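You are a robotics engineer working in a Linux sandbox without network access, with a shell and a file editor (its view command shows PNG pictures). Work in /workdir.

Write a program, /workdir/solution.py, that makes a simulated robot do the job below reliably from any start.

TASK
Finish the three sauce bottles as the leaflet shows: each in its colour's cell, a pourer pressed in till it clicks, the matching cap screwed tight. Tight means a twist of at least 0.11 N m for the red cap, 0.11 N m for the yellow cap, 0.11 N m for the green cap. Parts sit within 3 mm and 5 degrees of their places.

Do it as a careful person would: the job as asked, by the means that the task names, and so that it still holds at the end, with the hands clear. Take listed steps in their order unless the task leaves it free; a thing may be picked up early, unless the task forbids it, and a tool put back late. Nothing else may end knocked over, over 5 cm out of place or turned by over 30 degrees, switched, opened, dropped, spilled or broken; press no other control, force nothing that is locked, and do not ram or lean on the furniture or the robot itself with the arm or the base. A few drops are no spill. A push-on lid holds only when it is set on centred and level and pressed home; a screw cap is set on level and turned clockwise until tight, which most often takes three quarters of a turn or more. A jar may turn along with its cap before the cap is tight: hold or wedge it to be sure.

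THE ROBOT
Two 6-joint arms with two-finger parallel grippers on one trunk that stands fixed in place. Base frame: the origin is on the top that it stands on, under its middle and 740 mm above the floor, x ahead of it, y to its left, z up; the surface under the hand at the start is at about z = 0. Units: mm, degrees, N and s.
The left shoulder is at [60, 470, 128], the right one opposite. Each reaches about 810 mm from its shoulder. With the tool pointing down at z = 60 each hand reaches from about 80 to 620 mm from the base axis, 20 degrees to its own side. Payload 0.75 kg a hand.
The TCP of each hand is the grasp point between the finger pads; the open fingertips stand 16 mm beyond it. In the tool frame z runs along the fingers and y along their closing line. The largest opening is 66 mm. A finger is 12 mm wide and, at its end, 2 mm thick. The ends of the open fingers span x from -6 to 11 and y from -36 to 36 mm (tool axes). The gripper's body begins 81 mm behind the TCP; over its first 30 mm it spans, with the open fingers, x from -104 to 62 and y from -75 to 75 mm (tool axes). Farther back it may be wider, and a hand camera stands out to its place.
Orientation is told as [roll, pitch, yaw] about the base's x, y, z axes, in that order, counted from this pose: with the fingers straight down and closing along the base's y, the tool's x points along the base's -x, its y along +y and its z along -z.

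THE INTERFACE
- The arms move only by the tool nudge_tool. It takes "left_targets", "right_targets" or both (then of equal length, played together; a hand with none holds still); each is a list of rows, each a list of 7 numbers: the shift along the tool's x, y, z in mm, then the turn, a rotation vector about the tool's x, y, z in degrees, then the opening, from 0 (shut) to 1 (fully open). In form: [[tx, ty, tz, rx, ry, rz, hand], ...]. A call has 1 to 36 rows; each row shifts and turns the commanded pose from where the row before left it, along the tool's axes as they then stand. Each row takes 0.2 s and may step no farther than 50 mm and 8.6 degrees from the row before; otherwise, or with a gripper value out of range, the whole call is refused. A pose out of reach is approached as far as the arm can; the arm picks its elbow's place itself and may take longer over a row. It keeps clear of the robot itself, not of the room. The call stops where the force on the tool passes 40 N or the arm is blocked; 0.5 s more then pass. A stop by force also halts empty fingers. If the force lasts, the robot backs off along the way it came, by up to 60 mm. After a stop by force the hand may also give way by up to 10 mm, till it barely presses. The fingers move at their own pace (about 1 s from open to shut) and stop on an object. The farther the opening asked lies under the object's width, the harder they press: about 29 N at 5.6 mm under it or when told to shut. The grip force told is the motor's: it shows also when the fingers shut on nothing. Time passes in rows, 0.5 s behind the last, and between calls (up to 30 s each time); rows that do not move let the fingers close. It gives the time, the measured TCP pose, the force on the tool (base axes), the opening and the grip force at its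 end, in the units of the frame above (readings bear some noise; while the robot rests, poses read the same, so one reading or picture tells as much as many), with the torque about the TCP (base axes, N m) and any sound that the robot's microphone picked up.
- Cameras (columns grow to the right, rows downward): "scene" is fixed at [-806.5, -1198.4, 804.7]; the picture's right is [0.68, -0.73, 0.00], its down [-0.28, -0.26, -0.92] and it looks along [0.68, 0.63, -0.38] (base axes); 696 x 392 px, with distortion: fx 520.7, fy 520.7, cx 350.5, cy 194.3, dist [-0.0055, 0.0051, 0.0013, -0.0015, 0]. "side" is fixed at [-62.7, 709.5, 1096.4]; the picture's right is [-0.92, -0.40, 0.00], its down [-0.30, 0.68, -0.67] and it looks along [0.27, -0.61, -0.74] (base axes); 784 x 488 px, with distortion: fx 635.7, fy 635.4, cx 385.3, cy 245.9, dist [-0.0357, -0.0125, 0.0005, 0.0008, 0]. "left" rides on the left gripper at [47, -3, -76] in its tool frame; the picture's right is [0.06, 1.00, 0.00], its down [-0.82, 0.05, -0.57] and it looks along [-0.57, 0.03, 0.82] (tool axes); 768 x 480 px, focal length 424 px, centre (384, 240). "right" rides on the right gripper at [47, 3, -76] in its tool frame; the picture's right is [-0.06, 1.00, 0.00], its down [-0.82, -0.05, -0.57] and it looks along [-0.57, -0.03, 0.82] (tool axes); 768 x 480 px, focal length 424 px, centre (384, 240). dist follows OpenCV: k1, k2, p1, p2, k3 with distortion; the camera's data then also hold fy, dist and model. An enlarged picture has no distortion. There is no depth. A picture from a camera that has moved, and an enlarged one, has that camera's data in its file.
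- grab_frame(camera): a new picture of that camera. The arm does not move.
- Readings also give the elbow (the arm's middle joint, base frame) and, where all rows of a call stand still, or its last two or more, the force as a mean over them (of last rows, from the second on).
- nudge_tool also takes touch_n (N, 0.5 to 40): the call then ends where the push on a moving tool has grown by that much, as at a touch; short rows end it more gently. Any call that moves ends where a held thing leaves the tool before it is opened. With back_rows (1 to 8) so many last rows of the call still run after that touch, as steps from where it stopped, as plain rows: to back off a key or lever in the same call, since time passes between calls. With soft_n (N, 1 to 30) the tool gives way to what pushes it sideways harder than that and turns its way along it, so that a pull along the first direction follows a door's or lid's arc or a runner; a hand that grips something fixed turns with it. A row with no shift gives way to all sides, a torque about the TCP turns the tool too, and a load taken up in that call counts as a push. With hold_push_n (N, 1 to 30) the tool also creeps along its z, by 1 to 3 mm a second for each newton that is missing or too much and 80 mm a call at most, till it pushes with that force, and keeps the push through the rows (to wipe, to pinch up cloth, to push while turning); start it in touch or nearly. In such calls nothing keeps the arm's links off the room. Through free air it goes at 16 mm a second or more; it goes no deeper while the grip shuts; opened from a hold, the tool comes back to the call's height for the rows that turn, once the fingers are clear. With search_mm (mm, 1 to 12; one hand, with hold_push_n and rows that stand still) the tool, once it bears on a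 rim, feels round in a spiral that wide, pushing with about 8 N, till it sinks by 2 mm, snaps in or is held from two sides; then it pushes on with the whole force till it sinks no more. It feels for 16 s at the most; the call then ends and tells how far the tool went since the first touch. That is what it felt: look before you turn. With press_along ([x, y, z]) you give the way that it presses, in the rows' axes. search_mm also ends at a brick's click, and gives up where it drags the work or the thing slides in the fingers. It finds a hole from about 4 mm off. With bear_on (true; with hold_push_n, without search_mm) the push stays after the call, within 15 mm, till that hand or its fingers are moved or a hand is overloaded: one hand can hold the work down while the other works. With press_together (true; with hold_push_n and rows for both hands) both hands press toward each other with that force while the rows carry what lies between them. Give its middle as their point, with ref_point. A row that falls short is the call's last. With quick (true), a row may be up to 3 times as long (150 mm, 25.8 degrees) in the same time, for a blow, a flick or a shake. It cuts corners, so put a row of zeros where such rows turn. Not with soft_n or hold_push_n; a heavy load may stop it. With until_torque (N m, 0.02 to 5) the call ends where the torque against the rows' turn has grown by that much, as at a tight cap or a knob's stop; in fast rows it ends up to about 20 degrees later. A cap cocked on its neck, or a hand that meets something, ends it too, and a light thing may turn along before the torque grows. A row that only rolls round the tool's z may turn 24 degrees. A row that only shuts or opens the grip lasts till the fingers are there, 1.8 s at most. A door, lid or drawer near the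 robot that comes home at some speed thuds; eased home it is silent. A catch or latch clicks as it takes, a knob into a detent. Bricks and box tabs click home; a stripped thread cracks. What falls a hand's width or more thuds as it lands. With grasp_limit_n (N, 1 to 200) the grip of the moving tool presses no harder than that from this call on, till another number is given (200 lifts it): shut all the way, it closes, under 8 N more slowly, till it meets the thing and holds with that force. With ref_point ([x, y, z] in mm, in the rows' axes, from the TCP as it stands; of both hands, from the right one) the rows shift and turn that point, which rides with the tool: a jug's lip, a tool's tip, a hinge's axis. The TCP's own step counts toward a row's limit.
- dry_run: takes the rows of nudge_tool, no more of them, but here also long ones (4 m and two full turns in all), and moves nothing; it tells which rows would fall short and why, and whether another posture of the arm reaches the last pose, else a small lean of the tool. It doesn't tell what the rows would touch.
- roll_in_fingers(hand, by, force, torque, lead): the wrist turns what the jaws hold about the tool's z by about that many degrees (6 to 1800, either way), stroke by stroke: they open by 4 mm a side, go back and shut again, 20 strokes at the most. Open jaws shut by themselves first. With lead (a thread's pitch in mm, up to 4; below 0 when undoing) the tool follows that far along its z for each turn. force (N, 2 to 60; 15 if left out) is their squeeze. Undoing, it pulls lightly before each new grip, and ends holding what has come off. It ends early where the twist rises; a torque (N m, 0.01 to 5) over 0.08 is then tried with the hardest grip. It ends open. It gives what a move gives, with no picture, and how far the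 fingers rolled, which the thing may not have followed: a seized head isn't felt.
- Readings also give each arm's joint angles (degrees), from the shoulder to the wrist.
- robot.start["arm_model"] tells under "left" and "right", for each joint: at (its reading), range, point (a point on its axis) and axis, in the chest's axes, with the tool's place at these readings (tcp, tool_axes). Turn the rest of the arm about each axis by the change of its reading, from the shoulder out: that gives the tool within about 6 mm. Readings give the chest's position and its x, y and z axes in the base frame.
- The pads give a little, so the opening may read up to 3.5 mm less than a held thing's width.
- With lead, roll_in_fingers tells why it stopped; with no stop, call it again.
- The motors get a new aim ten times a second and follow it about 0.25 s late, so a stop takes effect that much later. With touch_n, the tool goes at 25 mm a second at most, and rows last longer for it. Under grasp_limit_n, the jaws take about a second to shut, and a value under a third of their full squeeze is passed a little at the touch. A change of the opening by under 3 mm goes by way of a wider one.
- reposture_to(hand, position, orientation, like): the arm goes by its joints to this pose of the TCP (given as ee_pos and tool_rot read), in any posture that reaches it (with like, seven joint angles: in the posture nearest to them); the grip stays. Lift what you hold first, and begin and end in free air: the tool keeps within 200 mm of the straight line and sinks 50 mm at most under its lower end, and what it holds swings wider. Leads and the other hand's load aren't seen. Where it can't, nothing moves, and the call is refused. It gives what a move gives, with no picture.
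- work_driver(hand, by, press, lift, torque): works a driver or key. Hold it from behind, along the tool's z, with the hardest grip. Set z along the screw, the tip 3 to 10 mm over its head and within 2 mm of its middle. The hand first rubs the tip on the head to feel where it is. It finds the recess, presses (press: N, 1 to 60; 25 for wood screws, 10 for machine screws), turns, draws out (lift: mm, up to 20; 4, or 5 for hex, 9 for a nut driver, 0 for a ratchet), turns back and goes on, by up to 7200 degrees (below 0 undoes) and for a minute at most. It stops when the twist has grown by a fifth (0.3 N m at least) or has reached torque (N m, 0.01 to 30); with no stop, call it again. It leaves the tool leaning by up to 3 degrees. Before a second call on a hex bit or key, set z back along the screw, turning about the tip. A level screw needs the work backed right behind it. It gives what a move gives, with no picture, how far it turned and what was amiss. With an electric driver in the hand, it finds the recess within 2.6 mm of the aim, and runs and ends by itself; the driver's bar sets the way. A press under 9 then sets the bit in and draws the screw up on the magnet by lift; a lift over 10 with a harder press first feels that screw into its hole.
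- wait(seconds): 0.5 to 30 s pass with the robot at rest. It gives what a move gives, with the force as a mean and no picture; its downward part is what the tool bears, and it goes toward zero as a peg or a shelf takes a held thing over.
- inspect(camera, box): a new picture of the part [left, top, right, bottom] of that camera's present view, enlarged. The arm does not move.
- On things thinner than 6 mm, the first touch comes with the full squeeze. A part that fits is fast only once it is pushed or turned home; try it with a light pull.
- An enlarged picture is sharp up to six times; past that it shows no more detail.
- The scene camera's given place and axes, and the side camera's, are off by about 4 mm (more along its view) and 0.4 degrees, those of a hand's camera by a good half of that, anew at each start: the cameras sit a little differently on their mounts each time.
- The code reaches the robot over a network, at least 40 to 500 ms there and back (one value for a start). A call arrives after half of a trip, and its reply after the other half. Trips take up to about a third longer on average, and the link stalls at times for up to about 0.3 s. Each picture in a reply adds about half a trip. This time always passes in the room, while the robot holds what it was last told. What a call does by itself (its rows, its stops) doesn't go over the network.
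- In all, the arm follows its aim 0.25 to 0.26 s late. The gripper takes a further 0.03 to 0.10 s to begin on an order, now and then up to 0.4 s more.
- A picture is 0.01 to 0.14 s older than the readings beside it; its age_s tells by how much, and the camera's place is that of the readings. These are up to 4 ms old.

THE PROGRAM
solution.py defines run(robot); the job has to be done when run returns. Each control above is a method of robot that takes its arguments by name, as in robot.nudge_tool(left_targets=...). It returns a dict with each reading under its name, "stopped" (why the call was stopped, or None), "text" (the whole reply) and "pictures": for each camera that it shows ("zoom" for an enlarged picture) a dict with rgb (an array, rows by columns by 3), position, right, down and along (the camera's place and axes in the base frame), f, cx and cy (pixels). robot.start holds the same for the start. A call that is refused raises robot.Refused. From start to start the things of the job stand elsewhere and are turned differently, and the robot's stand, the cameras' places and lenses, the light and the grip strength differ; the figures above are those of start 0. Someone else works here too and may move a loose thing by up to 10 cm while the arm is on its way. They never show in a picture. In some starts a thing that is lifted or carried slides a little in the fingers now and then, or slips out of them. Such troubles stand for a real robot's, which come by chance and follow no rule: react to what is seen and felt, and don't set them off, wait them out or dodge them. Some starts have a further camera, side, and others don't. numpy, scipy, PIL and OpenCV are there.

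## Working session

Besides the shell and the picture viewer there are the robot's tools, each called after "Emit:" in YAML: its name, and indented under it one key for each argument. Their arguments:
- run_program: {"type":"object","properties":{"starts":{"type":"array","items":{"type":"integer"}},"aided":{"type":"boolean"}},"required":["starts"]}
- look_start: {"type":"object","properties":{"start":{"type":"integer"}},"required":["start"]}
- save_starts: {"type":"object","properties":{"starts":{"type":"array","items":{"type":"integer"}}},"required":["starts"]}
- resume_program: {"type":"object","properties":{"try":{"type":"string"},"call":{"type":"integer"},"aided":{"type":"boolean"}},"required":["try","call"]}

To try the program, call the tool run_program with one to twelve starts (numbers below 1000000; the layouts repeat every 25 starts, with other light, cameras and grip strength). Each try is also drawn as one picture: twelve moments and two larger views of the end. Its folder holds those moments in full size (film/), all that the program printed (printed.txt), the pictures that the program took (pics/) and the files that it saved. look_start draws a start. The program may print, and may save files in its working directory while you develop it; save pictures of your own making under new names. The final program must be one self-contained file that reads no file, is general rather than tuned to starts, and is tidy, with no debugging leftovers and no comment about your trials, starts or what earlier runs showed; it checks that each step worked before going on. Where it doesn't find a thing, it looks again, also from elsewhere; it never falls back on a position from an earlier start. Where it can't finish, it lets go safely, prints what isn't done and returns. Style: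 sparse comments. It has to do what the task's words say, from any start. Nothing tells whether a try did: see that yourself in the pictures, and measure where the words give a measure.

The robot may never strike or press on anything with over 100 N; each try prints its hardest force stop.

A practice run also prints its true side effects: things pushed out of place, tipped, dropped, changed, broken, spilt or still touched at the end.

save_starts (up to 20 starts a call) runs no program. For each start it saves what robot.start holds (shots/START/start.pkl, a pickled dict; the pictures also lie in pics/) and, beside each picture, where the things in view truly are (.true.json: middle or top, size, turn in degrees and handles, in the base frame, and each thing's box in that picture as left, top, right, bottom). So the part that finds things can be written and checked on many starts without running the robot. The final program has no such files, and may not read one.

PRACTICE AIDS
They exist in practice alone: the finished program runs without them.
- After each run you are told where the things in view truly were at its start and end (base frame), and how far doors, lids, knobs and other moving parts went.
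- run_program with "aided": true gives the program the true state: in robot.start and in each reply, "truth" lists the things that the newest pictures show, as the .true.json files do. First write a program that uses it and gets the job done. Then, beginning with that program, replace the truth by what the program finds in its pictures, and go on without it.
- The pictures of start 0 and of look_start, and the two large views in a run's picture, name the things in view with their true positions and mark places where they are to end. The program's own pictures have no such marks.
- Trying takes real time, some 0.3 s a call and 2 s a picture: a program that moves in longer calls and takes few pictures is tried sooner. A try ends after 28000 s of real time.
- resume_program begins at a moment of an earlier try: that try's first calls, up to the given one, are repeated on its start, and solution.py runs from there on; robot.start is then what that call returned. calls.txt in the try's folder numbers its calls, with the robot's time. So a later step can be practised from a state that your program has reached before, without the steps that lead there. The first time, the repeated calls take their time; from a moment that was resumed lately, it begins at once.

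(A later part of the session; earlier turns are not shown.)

```bash
cd /workdir; python3 -c "
import json,glob
for s in range(40):
    th={}
    for c in ['scene','side','left','right']:
        try: d=json.load(open(f'shots/{s}/pics/000_{c}.true.json'))
        except: print('no',c); continue
        for t in d['things']:
            th[(t['name'],tuple(t['centre']))]=t
    if s<27:
        print('==',s)
        for k,t in sorted(th.items()):
            print('  ',t['name'],t['centre'],t.get('size'),t.get('yaw'),t.get('tilt'))
"; python3 -c "import numpy,scipy,cv2,PIL;print(numpy.__version__,scipy.__version__,cv2.__version__,PIL.__version__)"; python3 -c "import matplotlib" ; python3 -c "import torch"; python3 -c "import sklearn"; which gcc g++ cc clang
```

```text
== 0
   blue dish cloth [331.0, -572.0, 19.0] None None None
   bottle board [322.0, 208.0, 5.0] [100.0, 240.0, 10.0] -89.0 0
   cap board [340.0, -290.0, 10.0] [150.0, 220.0, 20.0] -90.0 0
   green cap [314.0, -196.0, 22.0] [31.0, 31.0, 35.0] -114.0 21
   green sauce bottle [192.0, 73.0, 21.0] [42.0, 42.0, 112.0] -118.0 90
   marble caddy [340.0, 35.0, 23.0] [232.0, 88.0, 46.0] -179.0 0
   pepper sauce leaflet [612.0, -36.0, 133.0] [420.0, 193.0, 265.0] -91.0 0
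   red cap [203.0, -117.0, 18.0] [31.0, 31.0, 35.0] 59.0 0
   red sauce bottle [374.0, 193.0, 66.0] [42.0, 42.0, 112.0] 134.0 0
   white pourer [175.0, -244.0, 12.0] [20.0, 20.0, 24.0] -118.0 0
   white pourer [400.0, -39.0, 12.0] [20.0, 20.0, 24.0] 168.0 0
   white pourer [452.0, -410.0, 9.0] [20.0, 20.0, 24.0] 175.0 109
   yellow cap [380.0, -322.0, 28.0] [31.0, 31.0, 35.0] -70.0 0
   yellow sauce bottle [513.0, 222.0, 56.0] [42.0, 42.0, 112.0] 130.0 0
== 1
   blue dish cloth [331.0, -422.0, 19.0] None None None
   bottle board [431.0, 420.0, 5.0] [100.0, 240.0, 10.0] -90.0 0
   cap board [339.0, -137.0, 10.0] [150.0, 220.0, 20.0] -89.0 0
   green cap [362.0, -25.0, 15.0] [31.0, 31.0, 35.0] 7.0 90
   green sauce bottle [232.0, 263.0, 56.0] [42.0, 42.0, 112.0] 141.0 0
   marble caddy [262.0, 136.0, 23.0] [232.0, 88.0, 46.0] 178.0 0
   pepper sauce leaflet [587.0, 120.0, 133.0] [420.0, 193.0, 265.0] -86.0 0
   red cap [327.0, -241.0, 18.0] [31.0, 31.0, 35.0] -123.0 0
   red sauce bottle [430.0, 74.0, 56.0] [42.0, 42.0, 112.0] -117.0 0
   white pourer [306.0, -47.0, 12.0] [20.0, 20.0, 24.0] -29.0 0
   white pourer [392.0, -263.0, 12.0] [20.0, 20.0, 24.0] -179.0 0
   white pourer [426.0, -237.0, 11.0] [20.0, 20.0, 24.0] 149.0 69
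   yellow cap [214.0, -152.0, 18.0] [31.0, 31.0, 35.0] 92.0 0
   yellow sauce bottle [340.0, 38.0, 56.0] [42.0, 42.0, 112.0] -148.0 0
== 2
   blue dish cloth [331.0, -672.0, 19.0] None None None
   bottle board [321.0, 121.0, 5.0] [100.0, 240.0, 10.0] -88.0 0
   cap board [340.0, -390.0, 10.0] [150.0, 220.0, 20.0] -90.0 0
   green cap [418.0, -138.0, 18.0] [31.0, 31.0, 35.0] -50.0 0
   green sauce bottle [405.0, -2.0, 56.0] [42.0, 42.0, 112.0] -22.0 0
   marble caddy [226.0, -96.0, 23.0] [232.0, 88.0, 46.0] -102.0 0
   red cap [385.0, -290.0, 18.0] [31.0, 31.0, 35.0] 86.0 0
   red napkin [351.0, 409.0, 13.0] None None None
   red sauce bottle [239.0, 146.0, 66.0] [42.0, 42.0, 112.0] 61.0 0
   white pourer [190.0, -385.0, 12.0] [20.0, 20.0, 24.0] -55.0 0
   white pourer [198.0, -298.0, 12.0] [20.0, 20.0, 24.0] -111.0 0
   white pourer [426.0, -459.0, 22.0] [20.0, 20.0, 24.0] 13.0 0
   yellow cap [268.0, -270.0, 15.0] [31.0, 31.0, 35.0] 173.0 90
   yellow sauce bottle [395.0, 89.0, 66.0] [42.0, 42.0, 112.0] -40.0 0
== 3
   bottle board [340.0, 210.0, 5.0] [100.0, 240.0, 10.0] -90.0 0
   cap board [342.0, -277.0, 10.0] [150.0, 220.0, 20.0] -89.0 0
   green cap [198.0, -255.0, 18.0] [31.0, 31.0, 35.0] -6.0 0
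   green sauce bottle [188.0, 345.0, 21.0] [42.0, 42.0, 112.0] 32.0 90
   marble caddy [330.0, 0.0, 23.0] [232.0, 88.0, 46.0] -90.0 0
   pepper sauce leaflet [593.0, -59.0, 133.0] [420.0, 193.0, 265.0] -89.0 0
   red cap [302.0, -271.0, 28.0] [31.0, 31.0, 35.0] -142.0 0
   red sauce bottle [228.0, -36.0, 56.0] [42.0, 42.0, 112.0] 21.0 0
   white pourer [167.0, -65.0, 12.0] [20.0, 20.0, 24.0] -161.0 0
   white pourer [222.0, -327.0, 12.0] [20.0, 20.0, 24.0] 165.0 0
   white pourer [312.0, -385.0, 9.0] [20.0, 20.0, 24.0] -134.0 109
   yellow cap [159.0, -176.0, 18.0] [31.0, 31.0, 35.0] -161.0 0
   yellow sauce bottle [408.0, 305.0, 56.0] [42.0, 42.0, 112.0] -17.0 0
== 4
   bottle board [339.0, 304.0, 5.0] [100.0, 240.0, 10.0] -91.0 0
   cap board [340.0, -190.0, 10.0] [150.0, 220.0, 20.0] -90.0 0
   green cap [515.0, -191.0, 18.0] [31.0, 31.0, 35.0] 139.0 0
   green sauce bottle [158.0, 241.0, 56.0] [42.0, 42.0, 112.0] -30.0 0
   marble caddy [261.0, -10.0, 23.0] [232.0, 88.0, 46.0] -159.0 0
   pepper sauce leaflet [594.0, 84.0, 133.0] [420.0, 193.0, 265.0] -85.0 0
   red cap [382.0, -323.0, 18.0] [31.0, 31.0, 35.0] -7.0 0
   red sauce bottle [347.0, 141.0, 56.0] [42.0, 42.0, 112.0] -119.0 0
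   white pourer [283.0, -142.0, 22.0] [20.0, 20.0, 24.0] 72.0 4
   white pourer [427.0, 116.0, 12.0] [20.0, 20.0, 24.0] -168.0 0
   white pourer [441.0, 22.0, 12.0] [20.0, 20.0, 24.0] 136.0 0
   yellow cap [239.0, -286.0, 18.0] [31.0, 31.0, 35.0] -90.0 0
   yellow sauce bottle [249.0, 340.0, 66.0] [42.0, 42.0, 112.0] -62.0 0
== 5
   blue dish cloth [331.0, -522.0, 19.0] None None None
   bottle board [340.0, 260.0, 5.0] [100.0, 240.0, 10.0] -90.0 0
   cap board [350.0, -259.0, 10.0] [150.0, 220.0, 20.0] -95.0 0
   green cap [506.0, -307.0, 18.0] [31.0, 31.0, 35.0] 13.0 0
   green sauce bottle [433.0, -34.0, 56.0] [42.0, 42.0, 112.0] -177.0 0
   marble caddy [276.0, -102.0, 23.0] [232.0, 88.0, 46.0] 177.0 0
   pepper sauce leaflet [597.0, -13.0, 133.0] [420.0, 193.0, 265.0] -94.0 0
   red cap [350.0, -279.0, 28.0] [31.0, 31.0, 35.0] -58.0 0
   red sauce bottle [278.0, 258.0, 66.0] [42.0, 42.0, 112.0] 162.0 0
   white pourer [182.0, -224.0, 12.0] [20.0, 20.0, 24.0] 161.0 0
   white pourer [200.0, -304.0, 12.0] [20.0, 20.0, 24.0] 26.0 0
   white pourer [325.0, -21.0, 12.0] [20.0, 20.0, 24.0] 116.0 0
   yellow cap [212.0, 12.0, 18.0] [31.0, 31.0, 35.0] 107.0 0
   yellow sauce bottle [385.0, 390.0, 21.0] [42.0, 42.0, 112.0] -129.0 90
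== 6
   blue dish cloth [331.0, -422.0, 19.0] None None None
   bottle board [323.0, 370.0, 5.0] [100.0, 240.0, 10.0] -91.0 0
   cap board [340.0, -140.0, 10.0] [150.0, 220.0, 20.0] -90.0 0
   green cap [332.0, -36.0, 18.0] [31.0, 31.0, 35.0] 142.0 0
   green sauce bottle [178.0, 192.0, 56.0] [42.0, 42.0, 112.0] -21.0 0
   marble caddy [310.0, 120.0, 23.0] [232.0, 88.0, 46.0] -90.0 0
   pepper sauce leaflet [595.0, 135.0, 133.0] [420.0, 193.0, 265.0] -91.0 0
   red cap [274.0, -212.0, 28.0] [31.0, 31.0, 35.0] -48.0 0
   red sauce bottle [355.0, 512.0, 28.0] [42.0, 42.0, 112.0] 178.0 90
   white pourer [180.0, -147.0, 12.0] [20.0, 20.0, 24.0] -42.0 0
   white pourer [183.0, 14.0, 12.0] [20.0, 20.0, 24.0] -125.0 0
   white pourer [422.0, -234.0, 12.0] [20.0, 20.0, 24.0] 121.0 0
   yellow cap [417.0, 125.0, 18.0] [31.0, 31.0, 35.0] -47.0 0
   yellow sauce bottle [400.0, 197.0, 56.0] [42.0, 42.0, 112.0] 35.0 0
== 7
   bottle board [338.0, 178.0, 5.0] [100.0, 240.0, 10.0] -90.0 0
   cap board [354.0, -329.0, 10.0] [150.0, 220.0, 20.0] -92.0 0
   green cap [436.0, -223.0, 15.0] [31.0, 31.0, 35.0] -2.0 90
   green sauce bottle [364.0, 310.0, 21.0] [42.0, 42.0, 112.0] 144.0 90
   marble caddy [310.0, -80.0, 23.0] [232.0, 88.0, 46.0] -90.0 0
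   pepper sauce leaflet [592.0, -39.0, 133.0] [420.0, 193.0, 265.0] -89.0 0
   red cap [175.0, -281.0, 18.0] [31.0, 31.0, 35.0] -107.0 0
   red sauce bottle [417.0, 51.0, 21.0] [42.0, 42.0, 112.0] -4.0 90
   white pourer [216.0, -55.0, 12.0] [20.0, 20.0, 24.0] 49.0 0
   white pourer [380.0, -310.0, 22.0] [20.0, 20.0, 24.0] -39.0 0
   white pourer [381.0, -59.0, 12.0] [20.0, 20.0, 24.0] 167.0 0
   yellow cap [313.0, -450.0, 18.0] [31.0, 31.0, 35.0] -166.0 0
   yellow sauce bottle [269.0, 171.0, 66.0] [42.0, 42.0, 112.0] 13.0 0
== 8
   blue dish cloth [331.0, -422.0, 19.0] None None None
   bottle board [400.0, 421.0, 5.0] [100.0, 240.0, 10.0] -81.0 0
   cap board [318.0, -153.0, 10.0] [150.0, 220.0, 20.0] -89.0 0
   green cap [403.0, 127.0, 18.0] [31.0, 31.0, 35.0] 122.0 0
   green sauce bottle [390.0, 292.0, 21.0] [42.0, 42.0, 112.0] -169.0 90
   marble caddy [306.0, 36.0, 23.0] [232.0, 88.0, 46.0] -178.0 0
   pepper sauce leaflet [587.0, 96.0, 133.0] [420.0, 193.0, 265.0] -89.0 0
   red cap [285.0, -107.0, 28.0] [31.0, 31.0, 35.0] 99.0 0
   red sauce bottle [329.0, 182.0, 56.0] [42.0, 42.0, 112.0] 137.0 0
   white pourer [173.0, -58.0, 12.0] [20.0, 20.0, 24.0] 4.0 0
   white pourer [293.0, -223.0, 22.0] [20.0, 20.0, 24.0] 146.0 0
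   white pourer [385.0, -43.0, 12.0] [20.0, 20.0, 24.0] -80.0 0
   yellow cap [397.0, -268.0, 18.0] [31.0, 31.0, 35.0] -65.0 0
   yellow sauce bottle [216.0, 139.0, 56.0] [42.0, 42.0, 112.0] -173.0 0
== 9
   bottle board [340.0, 260.0, 5.0] [100.0, 240.0, 10.0] -90.0 0
   cap board [340.0, -240.0, 10.0] [150.0, 220.0, 20.0] -90.0 0
   green cap [237.0, -145.0, 18.0] [31.0, 31.0, 35.0] 170.0 0
   green sauce bottle [312.0, 382.0, 28.0] [42.0, 42.0, 112.0] -179.0 90
   marble caddy [253.0, 11.0, 23.0] [232.0, 88.0, 46.0] -102.0 0
   pepper sauce leaflet [600.0, 3.0, 133.0] [420.0, 193.0, 265.0] -93.0 0
   red cap [191.0, -204.0, 18.0] [31.0, 31.0, 35.0] -114.0 0
   red sauce bottle [410.0, 145.0, 56.0] [42.0, 42.0, 112.0] -114.0 0
   white pourer [384.0, -138.0, 12.0] [20.0, 20.0, 24.0] -125.0 0
   white pourer [399.0, -51.0, 12.0] [20.0, 20.0, 24.0] 74.0 0
   white pourer [449.0, 4.0, 12.0] [20.0, 20.0, 24.0] -85.0 0
   yellow cap [425.0, -273.0, 28.0] [31.0, 31.0, 35.0] 82.0 0
   yellow sauce bottle [541.0, 317.0, 21.0] [42.0, 42.0, 112.0] 132.0 90
== 10
   blue dish cloth [331.0, -522.0, 19.0] None None None
   bottle board [340.0, 260.0, 5.0] [100.0, 240.0, 10.0] -90.0 0
   cap board [340.0, -240.0, 10.0] [150.0, 220.0, 20.0] -90.0 0
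   green cap [438.0, -135.0, 18.0] [31.0, 31.0, 35.0] -27.0 0
   green sauce bottle [516.0, 288.0, 56.0] [42.0, 42.0, 112.0] 79.0 0
   marble caddy [386.0, 25.0, 23.0] [232.0, 88.0, 46.0] 91.0 0
   pepper sauce leaflet [613.0, 4.0, 133.0] [420.0, 193.0, 265.0] -89.0 0
   red cap [291.0, -366.0, 18.0] [31.0, 31.0, 35.0] -34.0 0
   red sauce bottle [196.0, 125.0, 56.0] [42.0, 42.0, 112.0] 82.0 0
   white pourer [262.0, -22.0, 12.0] [20.0, 20.0, 24.0] 2.0 0
   white pourer [395.0, -218.0, 22.0] [20.0, 20.0, 24.0] 65.0 0
   white pourer [408.0, -267.0, 22.0] [20.0, 20.0, 24.0] -1.0 0
   yellow cap [184.0, -225.0, 18.0] [31.0, 31.0, 35.0] -55.0 0
   yellow sauce bottle [342.0, 243.0, 66.0] [42.0, 42.0, 112.0] -18.0 0
== 11
   bottle board [340.0, 261.0, 5.0] [100.0, 240.0, 10.0] -91.0 0
   cap board [354.0, -232.0, 10.0] [150.0, 220.0, 20.0] -88.0 0
   green cap [390.0, -229.0, 28.0] [31.0, 31.0, 35.0] -101.0 0
   green sauce bottle [213.0, 154.0, 21.0] [42.0, 42.0, 112.0] -18.0 90
   marble caddy [310.0, 20.0, 23.0] [232.0, 88.0, 46.0] -90.0 0
   pepper sauce leaflet [601.0, 13.0, 133.0] [420.0, 193.0, 265.0] -91.0 0
   red cap [400.0, -113.0, 18.0] [31.0, 31.0, 35.0] -126.0 0
   red sauce bottle [224.0, 12.0, 56.0] [42.0, 42.0, 112.0] 35.0 0
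   white pourer [180.0, -139.0, 12.0] [20.0, 20.0, 24.0] 33.0 0
   white pourer [378.0, 81.0, 12.0] [20.0, 20.0, 24.0] 92.0 0
   white pourer [454.0, -316.0, 12.0] [20.0, 20.0, 24.0] -109.0 0
   yellow cap [354.0, -357.0, 18.0] [31.0, 31.0, 35.0] -137.0 0
   yellow sauce bottle [392.0, 158.0, 56.0] [42.0, 42.0, 112.0] -85.0 0
== 12
   bottle board [340.0, 160.0, 5.0] [100.0, 240.0, 10.0] -90.0 0
   cap board [340.0, -340.0, 10.0] [150.0, 220.0, 20.0] -90.0 0
   green cap [249.0, -239.0, 18.0] [31.0, 31.0, 35.0] -118.0 0
   green sauce bottle [227.0, 250.0, 56.0] [42.0, 42.0, 112.0] -31.0 0
   marble caddy [380.0, -111.0, 23.0] [232.0, 88.0, 46.0] -76.0 0
   red cap [254.0, -397.0, 28.0] [31.0, 31.0, 35.0] -90.0 0
   red napkin [351.0, 459.0, 13.0] None None None
   red sauce bottle [220.0, 26.0, 56.0] [42.0, 42.0, 112.0] -136.0 0
   white pourer [163.0, -39.0, 12.0] [20.0, 20.0, 24.0] 130.0 0
   white pourer [196.0, -336.0, 12.0] [20.0, 20.0, 24.0] -82.0 0
   white pourer [468.0, -388.0, 11.0] [20.0, 20.0, 24.0] -2.0 69
   yellow cap [422.0, -457.0, 18.0] [31.0, 31.0, 35.0] 68.0 0
   yellow sauce bottle [280.0, 117.0, 66.0] [42.0, 42.0, 112.0] -87.0 0
== 13
   blue dish cloth [331.0, -572.0, 19.0] None None None
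   bottle board [339.0, 207.0, 5.0] [100.0, 240.0, 10.0] -89.0 0
   cap board [361.0, -290.0, 10.0] [150.0, 220.0, 20.0] -96.0 0
   green cap [194.0, -350.0, 18.0] [31.0, 31.0, 35.0] 75.0 0
   green sauce bottle [192.0, 271.0, 56.0] [42.0, 42.0, 112.0] 61.0 0
   marble caddy [257.0, 18.0, 23.0] [232.0, 88.0, 46.0] -53.0 0
   pepper sauce leaflet [600.0, -62.0, 133.0] [420.0, 193.0, 265.0] -92.0 0
   red cap [419.0, -181.0, 15.0] [31.0, 31.0, 35.0] 88.0 90
   red sauce bottle [294.0, 299.0, 56.0] [42.0, 42.0, 112.0] 111.0 0
   white pourer [206.0, -283.0, 12.0] [20.0, 20.0, 24.0] -51.0 0
   white pourer [354.0, -164.0, 12.0] [20.0, 20.0, 24.0] -4.0 0
   white pourer [508.0, -305.0, 12.0] [20.0, 20.0, 24.0] 139.0 0
   yellow cap [195.0, -198.0, 18.0] [31.0, 31.0, 35.0] 133.0 0
   yellow sauce bottle [550.0, 209.0, 21.0] [42.0, 42.0, 112.0] -106.0 90
== 14
   bottle board [340.0, 260.0, 5.0] [100.0, 240.0, 10.0] -90.0 0
   cap board [342.0, -215.0, 10.0] [150.0, 220.0, 20.0] -73.0 0
   green cap [175.0, -248.0, 18.0] [31.0, 31.0, 35.0] -144.0 0
   green sauce bottle [421.0, 343.0, 56.0] [42.0, 42.0, 112.0] -109.0 0
   marble caddy [310.0, 20.0, 23.0] [232.0, 88.0, 46.0] -90.0 0
   pepper sauce leaflet [591.0, 58.0, 133.0] [420.0, 193.0, 265.0] -92.0 0
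   red cap [438.0, -364.0, 18.0] [31.0, 31.0, 35.0] 10.0 0
   red napkin [351.0, 559.0, 13.0] None None None
   red sauce bottle [345.0, 158.0, 54.0] [42.0, 42.0, 112.0] -90.0 48
   white pourer [194.0, 35.0, 12.0] [20.0, 20.0, 24.0] 3.0 0
   white pourer [383.0, 35.0, 12.0] [20.0, 20.0, 24.0] 57.0 0
   white pourer [431.0, 40.0, 12.0] [20.0, 20.0, 24.0] -113.0 0
   yellow cap [438.0, -65.0, 18.0] [31.0, 31.0, 35.0] -24.0 0
   yellow sauce bottle [332.0, 397.0, 28.0] [42.0, 42.0, 112.0] -180.0 90
== 15
   bottle board [340.0, 110.0, 5.0] [100.0, 240.0, 10.0] -90.0 0
   cap board [340.0, -390.0, 10.0] [150.0, 220.0, 20.0] -90.0 0
   green cap [206.0, -203.0, 18.0] [31.0, 31.0, 35.0] -105.0 0
   green sauce bottle [245.0, 4.0, 56.0] [42.0, 42.0, 112.0] 145.0 0
   marble caddy [386.0, -144.0, 23.0] [232.0, 88.0, 46.0] 77.0 0
   pepper sauce leaflet [594.0, -143.0, 133.0] [420.0, 193.0, 265.0] -91.0 0
   red cap [200.0, -473.0, 18.0] [31.0, 31.0, 35.0] -149.0 0
   red sauce bottle [317.0, -15.0, 21.0] [42.0, 42.0, 112.0] -91.0 90
   white pourer [272.0, -94.0, 12.0] [20.0, 20.0, 24.0] 176.0 0
   white pourer [302.0, -320.0, 22.0] [20.0, 20.0, 24.0] 2.0 0
   white pourer [391.0, -397.0, 22.0] [20.0, 20.0, 24.0] 4.0 0
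   yellow cap [206.0, -351.0, 18.0] [31.0, 31.0, 35.0] -18.0 0
   yellow sauce bottle [368.0, 188.0, 56.0] [42.0, 42.0, 112.0] 90.0 0
== 16
   blue dish cloth [331.0, -472.0, 19.0] None None None
   bottle board [336.0, 310.0, 5.0] [100.0, 240.0, 10.0] -89.0 0
   cap board [353.0, -174.0, 10.0] [150.0, 220.0, 20.0] -102.0 0
   green cap [256.0, -173.0, 28.0] [31.0, 31.0, 35.0] -170.0 0
   green sauce bottle [265.0, 353.0, 66.0] [42.0, 42.0, 112.0] 136.0 0
   marble caddy [236.0, 65.0, 23.0] [232.0, 88.0, 46.0] 49.0 0
   pepper sauce leaflet [611.0, 59.0, 133.0] [420.0, 193.0, 265.0] -91.0 0
   red cap [379.0, -307.0, 18.0] [31.0, 31.0, 35.0] 126.0 0
   red sauce bottle [190.0, 257.0, 56.0] [42.0, 42.0, 112.0] -70.0 0
   white pourer [180.0, -236.0, 12.0] [20.0, 20.0, 24.0] -17.0 0
   white pourer [262.0, -245.0, 9.0] [20.0, 20.0, 24.0] 81.0 109
   white pourer [329.0, -216.0, 22.0] [20.0, 20.0, 24.0] 84.0 0
   yellow cap [198.0, -101.0, 18.0] [31.0, 31.0, 35.0] 92.0 0
   yellow sauce bottle [427.0, 132.0, 56.0] [42.0, 42.0, 112.0] -90.0 0
== 17
   blue dish cloth [331.0, -572.0, 19.0] None None None
   bottle board [422.0, 269.0, 5.0] [100.0, 240.0, 10.0] -74.0 0
   cap board [337.0, -293.0, 10.0] [150.0, 220.0, 20.0] -87.0 0
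   green cap [314.0, -351.0, 28.0] [31.0, 31.0, 35.0] 16.0 0
   green sauce bottle [335.0, 128.0, 56.0] [42.0, 42.0, 112.0] 27.0 0
   marble caddy [330.0, -69.0, 23.0] [232.0, 88.0, 46.0] 21.0 0
   pepper sauce leaflet [584.0, -78.0, 133.0] [420.0, 193.0, 265.0] -93.0 0
   red cap [247.0, -390.0, 18.0] [31.0, 31.0, 35.0] 63.0 0
   red sauce bottle [186.0, 121.0, 56.0] [42.0, 42.0, 112.0] 52.0 0
   white pourer [208.0, -268.0, 12.0] [20.0, 20.0, 24.0] -32.0 0
   white pourer [307.0, -422.0, 12.0] [20.0, 20.0, 24.0] 22.0 0
   white pourer [390.0, -178.0, 12.0] [20.0, 20.0, 24.0] -12.0 0
   yellow cap [323.0, -198.0, 18.0] [31.0, 31.0, 35.0] 15.0 0
   yellow sauce bottle [231.0, 295.0, 56.0] [42.0, 42.0, 112.0] -89.0 0
== 18
   blue dish cloth [331.0, -522.0, 19.0] None None None
   bottle board [328.0, 264.0, 5.0] [100.0, 240.0, 10.0] -95.0 0
   cap board [340.0, -240.0, 10.0] [150.0, 220.0, 20.0] -90.0 0
   green cap [428.0, -351.0, 18.0] [31.0, 31.0, 35.0] 63.0 0
   green sauce bottle [280.0, 299.0, 66.0] [42.0, 42.0, 112.0] 67.0 0
   marble caddy [379.0, 56.0, 23.0] [232.0, 88.0, 46.0] 91.0 0
   pepper sauce leaflet [607.0, 24.0, 133.0] [420.0, 193.0, 265.0] -87.0 0
   red cap [211.0, -81.0, 18.0] [31.0, 31.0, 35.0] -86.0 0
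   red sauce bottle [233.0, 62.0, 56.0] [42.0, 42.0, 112.0] 34.0 0
   white pourer [207.0, -320.0, 12.0] [20.0, 20.0, 24.0] -139.0 0
   white pourer [303.0, 16.0, 12.0] [20.0, 20.0, 24.0] -73.0 0
   white pourer [413.0, -240.0, 22.0] [20.0, 20.0, 24.0] -46.0 0
   yellow cap [474.0, -268.0, 18.0] [31.0, 31.0, 35.0] -28.0 0
   yellow sauce bottle [372.0, 385.0, 21.0] [42.0, 42.0, 112.0] -173.0 90
== 19
   blue dish cloth [331.0, -622.0, 19.0] None None None
   bottle board [340.0, 160.0, 5.0] [100.0, 240.0, 10.0] -90.0 0
   cap board [340.0, -340.0, 10.0] [150.0, 220.0, 20.0] -90.0 0
   green cap [400.0, -146.0, 18.0] [31.0, 31.0, 35.0] -101.0 0
   green sauce bottle [343.0, 201.0, 66.0] [42.0, 42.0, 112.0] 142.0 0
   marble caddy [254.0, -42.0, 23.0] [232.0, 88.0, 46.0] -15.0 0
   pepper sauce leaflet [607.0, -113.0, 133.0] [420.0, 193.0, 265.0] -90.0 0
   red cap [302.0, -226.0, 16.0] [31.0, 31.0, 35.0] -3.0 90
   red napkin [351.0, 460.0, 13.0] None None None
   red sauce bottle [183.0, 82.0, 56.0] [42.0, 42.0, 112.0] -1.0 0
   white pourer [171.0, -290.0, 12.0] [20.0, 20.0, 24.0] 123.0 0
   white pourer [459.0, -415.0, 12.0] [20.0, 20.0, 24.0] 13.0 4
   white pourer [482.0, -375.0, 12.0] [20.0, 20.0, 24.0] 164.0 0
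   yellow cap [428.0, -200.0, 18.0] [31.0, 31.0, 35.0] 105.0 0
   yellow sauce bottle [420.0, 37.0, 21.0] [42.0, 42.0, 112.0] 169.0 90
== 20
   blue dish cloth [331.0, -572.0, 19.0] None None None
   bottle board [348.0, 210.0, 5.0] [100.0, 240.0, 10.0] -88.0 0
   cap board [340.0, -290.0, 10.0] [150.0, 220.0, 20.0] -90.0 0
   green cap [188.0, -18.0, 18.0] [31.0, 31.0, 35.0] -61.0 0
   green sauce bottle [183.0, 253.0, 56.0] [42.0, 42.0, 112.0] 32.0 0
   marble caddy [282.0, -74.0, 23.0] [232.0, 88.0, 46.0] 92.0 0
   red cap [433.0, -25.0, 18.0] [31.0, 31.0, 35.0] 154.0 0
   red napkin [351.0, 509.0, 13.0] None None None
   red sauce bottle [401.0, 308.0, 56.0] [42.0, 42.0, 112.0] 93.0 0
   white pourer [174.0, -116.0, 12.0] [20.0, 20.0, 24.0] 51.0 0
   white pourer [294.0, -289.0, 22.0] [20.0, 20.0, 24.0] 171.0 0
   white pourer [402.0, -396.0, 12.0] [20.0, 20.0, 24.0] -45.0 0
   yellow cap [302.0, -403.0, 18.0] [31.0, 31.0, 35.0] -144.0 0
   yellow sauce bottle [388.0, 112.0, 56.0] [42.0, 42.0, 112.0] -79.0 0
== 21
   bottle board [338.0, 207.0, 5.0] [100.0, 240.0, 10.0] -88.0 0
   cap board [338.0, -283.0, 10.0] [150.0, 220.0, 20.0] -88.0 0
   green cap [177.0, -168.0, 18.0] [31.0, 31.0, 35.0] -152.0 0
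   green sauce bottle [315.0, 292.0, 56.0] [42.0, 42.0, 112.0] 160.0 0
   marble caddy [328.0, -57.0, 23.0] [232.0, 88.0, 46.0] -88.0 0
   pepper sauce leaflet [590.0, 2.0, 133.0] [420.0, 193.0, 265.0] -89.0 0
   red cap [207.0, -229.0, 18.0] [31.0, 31.0, 35.0] -7.0 0
   red sauce bottle [260.0, 201.0, 66.0] [42.0, 42.0, 112.0] 9.0 0
   white pourer [243.0, -107.0, 12.0] [20.0, 20.0, 24.0] -82.0 0
   white pourer [360.0, -264.0, 22.0] [20.0, 20.0, 24.0] -15.0 0
   white pourer [392.0, -368.0, 12.0] [20.0, 20.0, 24.0] 103.0 0
   yellow cap [443.0, -412.0, 18.0] [31.0, 31.0, 35.0] 89.0 0
   yellow sauce bottle [390.0, 343.0, 21.0] [42.0, 42.0, 112.0] 1.0 90
== 22
   bottle board [342.0, 310.0, 5.0] [100.0, 240.0, 10.0] -93.0 0
   cap board [340.0, -240.0, 10.0] [150.0, 220.0, 20.0] -90.0 0
   green cap [225.0, -18.0, 18.0] [31.0, 31.0, 35.0] 27.0 0
   green sauce bottle [142.0, 310.0, 21.0] [42.0, 42.0, 112.0] 41.0 90
   marble caddy [317.0, 7.0, 23.0] [232.0, 88.0, 46.0] -91.0 0
   pepper sauce leaflet [569.0, -11.0, 133.0] [420.0, 193.0, 265.0] -90.0 0
   red cap [200.0, -277.0, 18.0] [31.0, 31.0, 35.0] -163.0 0
   red sauce bottle [189.0, 111.0, 56.0] [42.0, 42.0, 112.0] -32.0 0
   white pourer [401.0, -65.0, 12.0] [20.0, 20.0, 24.0] 45.0 0
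   white pourer [423.0, 75.0, 12.0] [20.0, 20.0, 24.0] 52.0 0
   white pourer [436.0, -126.0, 12.0] [20.0, 20.0, 24.0] 68.0 0
   yellow cap [385.0, -354.0, 15.0] [31.0, 31.0, 35.0] -5.0 90
   yellow sauce bottle [312.0, 172.0, 56.0] [42.0, 42.0, 112.0] 175.0 0
== 23
   bottle board [340.0, 260.0, 5.0] [100.0, 240.0, 10.0] -90.0 0
   cap board [340.0, -222.0, 10.0] [150.0, 220.0, 20.0] -94.0 0
   green cap [298.0, -231.0, 28.0] [31.0, 31.0, 35.0] 116.0 0
   green sauce bottle [412.0, 165.0, 56.0] [42.0, 42.0, 112.0] -30.0 0
   marble caddy [310.0, 20.0, 23.0] [232.0, 88.0, 46.0] -90.0 0
   pepper sauce leaflet [605.0, 2.0, 133.0] [420.0, 193.0, 265.0] -88.0 0
   red cap [182.0, -69.0, 18.0] [31.0, 31.0, 35.0] -102.0 0
   red sauce bottle [413.0, 14.0, 56.0] [42.0, 42.0, 112.0] 112.0 0
   white pourer [196.0, 85.0, 12.0] [20.0, 20.0, 24.0] 45.0 0
   white pourer [226.0, -26.0, 12.0] [20.0, 20.0, 24.0] -94.0 0
   white pourer [396.0, -341.0, 9.0] [20.0, 20.0, 24.0] 58.0 109
   yellow cap [256.0, -341.0, 18.0] [31.0, 31.0, 35.0] 14.0 0
   yellow sauce bottle [395.0, 349.0, 56.0] [42.0, 42.0, 112.0] 140.0 0
== 24
   blue dish cloth [331.0, -572.0, 19.0] None None None
   bottle board [332.0, 207.0, 5.0] [100.0, 240.0, 10.0] -95.0 0
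   cap board [340.0, -290.0, 10.0] [150.0, 220.0, 20.0] -90.0 0
   green cap [194.0, -226.0, 18.0] [31.0, 31.0, 35.0] -102.0 0
   green sauce bottle [417.0, 58.0, 21.0] [42.0, 42.0, 112.0] -124.0 90
   marble caddy [320.0, -74.0, 23.0] [232.0, 88.0, 46.0] 101.0 0
   red cap [468.0, -275.0, 18.0] [31.0, 31.0, 35.0] -9.0 0
   red napkin [351.0, 509.0, 13.0] None None None
   red sauce bottle [253.0, 138.0, 56.0] [42.0, 42.0, 112.0] -91.0 0
   white pourer [392.0, -273.0, 22.0] [20.0, 20.0, 24.0] -151.0 0
   white pourer [463.0, -339.0, 12.0] [20.0, 20.0, 24.0] 117.0 0
   white pourer [492.0, -383.0, 12.0] [20.0, 20.0, 24.0] 133.0 0
   yellow cap [211.0, -45.0, 18.0] [31.0, 31.0, 35.0] -22.0 0
   yellow sauce bottle [182.0, 58.0, 56.0] [42.0, 42.0, 112.0] 69.0 0
== 25
   blue dish cloth [331.0, -572.0, 19.0] None None None
   bottle board [322.0, 208.0, 5.0] [100.0, 240.0, 10.0] -89.0 0
   cap board [340.0, -290.0, 10.0] [150.0, 220.0, 20.0] -90.0 0
   green cap [314.0, -196.0, 22.0] [31.0, 31.0, 35.0] -114.0 21
   green sauce bottle [192.0, 73.0, 21.0] [42.0, 42.0, 112.0] -118.0 90
   marble caddy [340.0, 35.0, 23.0] [232.0, 88.0, 46.0] -179.0 0
   pepper sauce leaflet [612.0, -36.0, 133.0] [420.0, 193.0, 265.0] -91.0 0
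   red cap [203.0, -117.0, 18.0] [31.0, 31.0, 35.0] 59.0 0
   red sauce bottle [374.0, 193.0, 66.0] [42.0, 42.0, 112.0] 134.0 0
   white pourer [175.0, -244.0, 12.0] [20.0, 20.0, 24.0] -118.0 0
   white pourer [400.0, -39.0, 12.0] [20.0, 20.0, 24.0] 168.0 0
   white pourer [452.0, -410.0, 9.0] [20.0, 20.0, 24.0] 175.0 109
   yellow cap [380.0, -322.0, 28.0] [31.0, 31.0, 35.0] -70.0 0
   yellow sauce bottle [513.0, 222.0, 56.0] [42.0, 42.0, 112.0] 130.0 0
== 26
   blue dish cloth [331.0, -422.0, 19.0] None None None
   bottle board [431.0, 420.0, 5.0] [100.0, 240.0, 10.0] -90.0 0
   cap board [339.0, -137.0, 10.0] [150.0, 220.0, 20.0] -89.0 0
   green cap [362.0, -25.0, 15.0] [31.0, 31.0, 35.0] 7.0 90
   green sauce bottle [232.0, 263.0, 56.0] [42.0, 42.0, 112.0] 141.0 0
   marble caddy [262.0, 136.0, 23.0] [232.0, 88.0, 46.0] 178.0 0
   pepper sauce leaflet [587.0, 120.0, 133.0] [420.0, 193.0, 265.0] -86.0 0
   red cap [327.0, -241.0, 18.0] [31.0, 31.0, 35.0] -123.0 0
   red sauce bottle [430.0, 74.0, 56.0] [42.0, 42.0, 112.0] -117.0 0
   white pourer [306.0, -47.0, 12.0] [20.0, 20.0, 24.0] -29.0 0
   white pourer [392.0, -263.0, 12.0] [20.0, 20.0, 24.0] -179.0 0
   white pourer [426.0, -237.0, 11.0] [20.0, 20.0, 24.0] 149.0 69
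   yellow cap [214.0, -151.0, 18.0] [31.0, 31.0, 35.0] 92.0 0
   yellow sauce bottle [340.0, 38.0, 56.0] [42.0, 42.0, 112.0] -147.0 0
2.3.5 1.16.1 4.12.0 12.3.0Traceback (most recent call last):
  File "<string>", line 1, in <module>
    import matplotlib
ModuleNotFoundError: No module named 'matplotlib'
Traceback (most recent call last):
  File "<string>", line 1, in <module>
    import torch
ModuleNotFoundError: No module named 'torch'
Traceback (most recent call last):
  File "<string>", line 1, in <module>
    import sklearn
ModuleNotFoundError: No module named 'sklearn'
which: no gcc in (/usr/local/sbin:/usr/local/bin:/usr/sbin:/usr/bin:/sbin:/bin)
which: no g++ in (/usr/local/sbin:/usr/local/bin:/usr/sbin:/usr/bin:/sbin:/bin)
which: no cc in (/usr/local/sbin:/usr/local/bin:/usr/sbin:/usr/bin:/sbin:/bin)
which: no clang in (/usr/local/sbin:/usr/local/bin:/usr/sbin:/usr/bin:/sbin:/bin)
```

```bash
cd /workdir; mkdir -p v; cat > mont.py <<'E'
import cv2,numpy as np,sys
def mont(ims,cols,w=None,labels=None):
    w=w or max(i.shape[1] for i in ims)
    ims=[cv2.resize(i,(w,int(i.shape[0]*w/i.shape[1])),interpolation=cv2.INTER_AREA if i.shape[1]>w else cv2.INTER_CUBIC) for i in ims]
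    h=max(i.shape[0] for i in ims)
    rows=(len(ims)+cols-1)//cols
    out=np.zeros((rows*h,cols*w,3),np.uint8)
    for k,i in enumerate(ims):
        r,c=divmod(k,cols); out[r*h:r*h+i.shape[0],c*w:(c+1)*w]=i
        if labels: cv2.putText(out,str(labels[k]),(c*w+4,r*h+16),0,0.55,(0,255,255),2)
    return out
if __name__=='__main__':
    o,cols,w=sys.argv[1],int(sys.argv[2]),int(sys.argv[3])
    fs=sys.argv[4:]
    cv2.imwrite(o,mont([cv2.imread(f) for f in fs],cols,w,[f[-26:-4] for f in fs]))
E
python3 mont.py v/a.png 3 640 shots/{1,2,3,4,5,6,7,8,9}/pics/000_side.png; python3 mont.py v/b.png 3 640 shots/{1,2,3,4,5,6,7,8,9}/pics/000_scene.png
python3 -c "
import pickle
for s in range(40):
    d=pickle.load(open(f'shots/{s}/start.pkl','rb'))
    print(s,d['left_ee_pos'],d['right_ee_pos'],d['chest position'],[(c,p['position'].round().tolist(),p['rgb'].shape[:2],round(p['f'])) for c,p in d['pictures'].items() if c in('scene','side')], d['pictures']['left']['f'],d['pictures']['left']['rgb'].shape, d['arm_model']['left']['point'][1])
"
```

```text
0 [282.2, 67.3, 267.8] [367.3, -267.7, 255.3] [-0.0, 0.1, 127.8] [('scene', [-806.0, -1198.0, 805.0], (392, 696), 521), ('side', [-63.0, 710.0, 1096.0], (488, 784), 636)] 424.5 (480, 768, 3) [60.0, 470.0, 0.0]
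1 [339.8, 101.4, 227.7] [312.7, -166.1, 229.6] [-0.1, 0.1, 127.7] [('scene', [-253.0, 638.0, 317.0], (392, 696), 521), ('side', [618.0, -448.0, 763.0], (488, 784), 495)] 424.5 (480, 768, 3) [60.0, 470.0, 0.0]
2 [396.7, 470.6, 278.4] [349.4, -450.8, 283.6] [0.0, -0.1, 127.9] [('scene', [-401.0, 658.0, 582.0], (392, 696), 515), ('side', [-692.0, 1165.0, 1101.0], (488, 784), 636)] 424.5 (480, 768, 3) [60.0, 470.0, 0.0]
3 [288.8, 26.3, 226.9] [284.9, -211.0, 316.7] [0.1, -0.1, 128.1] [('scene', [610.0, -747.0, 497.0], (392, 696), 440), ('side', [-314.0, 549.0, 1190.0], (488, 784), 636)] 424.5 (480, 768, 3) [60.0, 470.0, 0.0]
4 [292.2, 201.6, 315.7] [349.4, -56.0, 227.5] [-0.0, 0.2, 127.9] [('scene', [-639.0, 729.0, 570.0], (392, 696), 521), ('side', [-120.0, 480.0, 811.0], (488, 784), 616)] 424.5 (480, 768, 3) [60.0, 470.0, 0.0]
5 [288.8, 32.4, 266.3] [356.0, -219.9, 228.6] [0.0, -0.1, 128.0] [('scene', [90.0, 955.0, 500.0], (392, 696), 521), ('side', [-229.0, -627.0, 682.0], (488, 784), 636)] 424.5 (480, 768, 3) [60.0, 470.0, 0.0]
6 [327.1, 137.4, 254.2] [325.7, -138.7, 227.1] [-0.1, -0.0, 128.0] [('scene', [-238.0, 912.0, 541.0], (392, 696), 521), ('side', [-306.0, -338.0, 802.0], (488, 784), 636)] 424.5 (480, 768, 3) [60.0, 470.0, 0.0]
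7 [282.7, 65.8, 276.9] [298.1, -191.4, 284.5] [-0.1, 0.0, 127.9] [('scene', [160.0, -1220.0, 648.0], (392, 696), 521), ('side', [-749.0, -1009.0, 1124.0], (488, 784), 636)] 424.5 (480, 768, 3) [60.0, 470.0, 0.0]
8 [331.4, 126.8, 228.5] [358.3, -216.8, 229.3] [-0.0, -0.0, 127.9] [('scene', [232.0, 846.0, 475.0], (392, 696), 497), ('side', [-48.0, -463.0, 853.0], (488, 784), 636)] 424.5 (480, 768, 3) [60.0, 470.0, 0.0]
9 [316.1, 159.3, 228.9] [328.0, -134.0, 276.9] [-0.1, 0.0, 127.9] [('scene', [-185.0, -577.0, 496.0], (392, 696), 500), ('side', [531.0, -947.0, 813.0], (488, 784), 636)] 424.5 (480, 768, 3) [60.0, 470.0, 0.0]
10 [346.2, 76.7, 227.1] [308.1, -174.5, 271.4] [0.2, -0.1, 127.9] [('scene', [284.0, -831.0, 490.0], (392, 696), 484), ('side', [73.0, 406.0, 874.0], (488, 784), 568)] 424.5 (480, 768, 3) [60.0, 470.0, 0.0]
11 [332.3, 122.3, 226.6] [325.6, -141.1, 270.4] [-0.1, -0.1, 128.0] [('scene', [200.0, 752.0, 378.0], (392, 696), 521), ('side', [-464.0, -1057.0, 1270.0], (488, 784), 636)] 424.5 (480, 768, 3) [60.0, 470.0, 0.0]
12 [395.8, 470.4, 204.2] [289.1, -302.8, 346.7] [-0.2, -0.0, 128.1] [('scene', [-762.0, 901.0, 415.0], (392, 696), 521), ('side', [-294.0, 587.0, 816.0], (488, 784), 636)] 424.5 (480, 768, 3) [60.0, 470.0, 0.0]
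13 [350.9, 50.0, 226.5] [365.0, -291.7, 252.0] [-0.0, 0.2, 128.0] [('scene', [-32.0, 1057.0, 662.0], (392, 696), 521), ('side', [348.0, -979.0, 941.0], (488, 784), 636)] 424.5 (480, 768, 3) [60.0, 470.0, 0.0]
14 [291.4, 201.7, 269.5] [351.9, -43.1, 226.2] [0.2, -0.0, 128.1] [('scene', [340.0, 1268.0, 601.0], (392, 696), 521), ('side', [-569.0, -705.0, 917.0], (488, 784), 636)] 424.5 (480, 768, 3) [60.0, 470.0, 0.0]
15 [289.7, 5.3, 227.3] [274.5, -316.4, 357.7] [-0.1, -0.0, 128.0] [('scene', [135.0, -937.0, 421.0], (392, 696), 444), ('side', [-248.0, 394.0, 585.0], (488, 784), 636)] 424.5 (480, 768, 3) [60.0, 470.0, 0.0]
16 [287.4, 42.4, 265.9] [327.3, -260.5, 294.1] [0.1, 0.2, 127.6] [('scene', [530.0, 831.0, 357.0], (392, 696), 521), ('side', [-249.0, 644.0, 1140.0], (488, 784), 636)] 424.5 (480, 768, 3) [60.0, 470.0, 0.0]
17 [289.6, 17.6, 227.3] [283.7, -307.5, 352.3] [-0.1, -0.1, 128.1] [('scene', [265.0, -931.0, 410.0], (392, 696), 471), ('side', [-385.0, 831.0, 1440.0], (488, 784), 636)] 424.5 (480, 768, 3) [60.0, 470.0, 0.0]
18 [339.3, 102.1, 227.5] [323.4, -143.7, 228.6] [-0.1, 0.0, 127.8] [('scene', [135.0, -843.0, 401.0], (392, 696), 521), ('side', [617.0, -597.0, 765.0], (488, 784), 477)] 424.5 (480, 768, 3) [60.0, 470.0, 0.0]
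19 [397.2, 470.9, 304.1] [295.9, -296.5, 308.3] [0.0, -0.1, 128.0] [('scene', [-365.0, 791.0, 426.0], (392, 696), 521), ('side', [-224.0, 462.0, 965.0], (488, 784), 636)] 424.5 (480, 768, 3) [60.0, 470.0, 0.0]
20 [395.7, 470.7, 204.7] [306.4, -285.7, 323.4] [-0.0, 0.0, 127.9] [('scene', [250.0, -866.0, 538.0], (392, 696), 456), ('side', [-99.0, 528.0, 938.0], (488, 784), 628)] 424.5 (480, 768, 3) [60.0, 470.0, 0.0]
21 [287.7, 39.0, 259.9] [294.7, -196.2, 301.9] [0.0, -0.0, 127.9] [('scene', [12.0, -890.0, 451.0], (392, 696), 521), ('side', [482.0, -608.0, 882.0], (488, 784), 453)] 424.5 (480, 768, 3) [60.0, 470.0, 0.0]
22 [324.8, 141.2, 252.9] [272.4, -99.8, 281.4] [-0.1, -0.1, 128.0] [('scene', [-222.0, 626.0, 546.0], (392, 696), 435), ('side', [557.0, -682.0, 684.0], (488, 784), 517)] 424.5 (480, 768, 3) [60.0, 470.0, 0.0]
23 [329.2, 132.3, 250.8] [333.1, -120.4, 227.4] [-0.1, 0.0, 128.0] [('scene', [-306.0, 632.0, 545.0], (392, 696), 521), ('side', [-176.0, -721.0, 1112.0], (488, 784), 636)] 424.5 (480, 768, 3) [60.0, 470.0, 0.0]
24 [395.5, 469.7, 204.2] [281.7, -309.6, 333.2] [0.1, -0.1, 128.0] [('scene', [-1.0, -919.0, 366.0], (392, 696), 521), ('side', [-80.0, 681.0, 890.0], (488, 784), 636)] 424.5 (480, 768, 3) [60.0, 470.0, 0.0]
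25 [348.4, 66.7, 226.6] [365.2, -204.8, 229.0] [-0.1, 0.1, 127.9] [('scene', [32.0, -907.0, 476.0], (392, 696), 521), ('side', [-164.0, 623.0, 1129.0], (488, 784), 636)] 424.5 (480, 768, 3) [60.0, 470.0, 0.0]
26 [344.6, 83.1, 227.6] [320.7, -149.5, 229.1] [-0.1, 0.0, 127.8] [('scene', [-323.0, 512.0, 477.0], (392, 696), 521), ('side', [-258.0, 505.0, 1117.0], (488, 784), 636)] 424.5 (480, 768, 3) [60.0, 470.0, 0.0]
27 [396.6, 470.7, 284.4] [305.7, -432.1, 289.6] [-0.0, -0.2, 128.1] [('scene', [-367.0, 735.0, 485.0], (392, 696), 521), ('side', [-16.0, 556.0, 973.0], (488, 784), 636)] 424.5 (480, 768, 3) [60.0, 470.0, 0.0]
28 [289.4, 22.8, 226.4] [437.2, -342.5, 228.5] [-0.2, -0.0, 128.0] [('scene', [314.0, -858.0, 451.0], (392, 696), 468), ('side', [47.0, 637.0, 811.0], (488, 784), 507)] 424.5 (480, 768, 3) [60.0, 470.0, 0.0]
29 [297.8, 193.1, 257.9] [285.0, -53.8, 278.8] [-0.1, -0.2, 128.0] [('scene', [-602.0, 747.0, 620.0], (392, 696), 521), ('side', [536.0, 436.0, 900.0], (488, 784), 555)] 424.5 (480, 768, 3) [60.0, 470.0, 0.0]
30 [287.0, 44.9, 264.5] [343.8, -238.6, 253.4] [-0.1, -0.1, 128.0] [('scene', [-391.0, -628.0, 445.0], (392, 696), 521), ('side', [-516.0, -553.0, 1079.0], (488, 784), 636)] 424.5 (480, 768, 3) [60.0, 470.0, 0.0]
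31 [321.7, 148.8, 227.6] [278.2, -83.0, 279.9] [-0.1, -0.0, 128.1] [('scene', [-580.0, 1068.0, 662.0], (392, 696), 521), ('side', [-164.0, -272.0, 941.0], (488, 784), 580)] 424.5 (480, 768, 3) [60.0, 470.0, 0.0]
32 [343.9, 86.1, 226.7] [291.9, -200.7, 307.2] [0.1, 0.1, 128.0] [('scene', [466.0, -892.0, 433.0], (392, 696), 445), ('side', [-65.0, -487.0, 930.0], (488, 784), 579)] 424.5 (480, 768, 3) [60.0, 470.0, 0.0]
33 [280.9, 75.2, 275.4] [324.6, -141.8, 228.3] [0.0, 0.1, 127.9] [('scene', [89.0, 836.0, 484.0], (392, 696), 521), ('side', [616.0, -574.0, 651.0], (488, 784), 526)] 424.5 (480, 768, 3) [60.0, 470.0, 0.0]
34 [317.9, 156.3, 228.7] [327.2, -136.3, 268.2] [0.1, 0.1, 128.0] [('scene', [-247.0, -556.0, 427.0], (392, 696), 510), ('side', [613.0, 545.0, 850.0], (488, 784), 513)] 424.5 (480, 768, 3) [60.0, 470.0, 0.0]
35 [335.8, 113.2, 228.0] [361.4, -211.3, 229.7] [0.1, -0.0, 128.0] [('scene', [138.0, -851.0, 353.0], (392, 696), 480), ('side', [-162.0, 480.0, 1162.0], (488, 784), 636)] 424.5 (480, 768, 3) [60.0, 470.0, 0.0]
36 [328.8, 131.3, 226.9] [313.5, -164.9, 227.5] [-0.1, -0.1, 128.2] [('scene', [-549.0, 734.0, 640.0], (392, 696), 521), ('side', [-450.0, -796.0, 1466.0], (488, 784), 636)] 424.5 (480, 768, 3) [60.0, 470.0, 0.0]
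37 [396.4, 470.5, 254.1] [360.0, -356.6, 258.8] [0.2, 0.0, 127.6] [('scene', [-393.0, 735.0, 482.0], (392, 696), 521), ('side', [-527.0, 618.0, 1132.0], (488, 784), 636)] 424.5 (480, 768, 3) [60.0, 470.0, 0.0]
38 [345.2, 80.6, 227.3] [294.8, -196.5, 266.1] [-0.1, -0.0, 128.0] [('scene', [-294.0, 569.0, 457.0], (392, 696), 521), ('side', [-179.0, 554.0, 1161.0], (488, 784), 636)] 424.5 (480, 768, 3) [60.0, 470.0, 0.0]
39 [323.7, 265.5, 228.4] [289.6, -24.1, 258.9] [0.0, -0.2, 128.0] [('scene', [391.0, 952.0, 392.0], (392, 696), 521), ('side', [-184.0, -730.0, 1167.0], (488, 784), 636)] 424.5 (480, 768, 3) [60.0, 470.0, 0.0]
```

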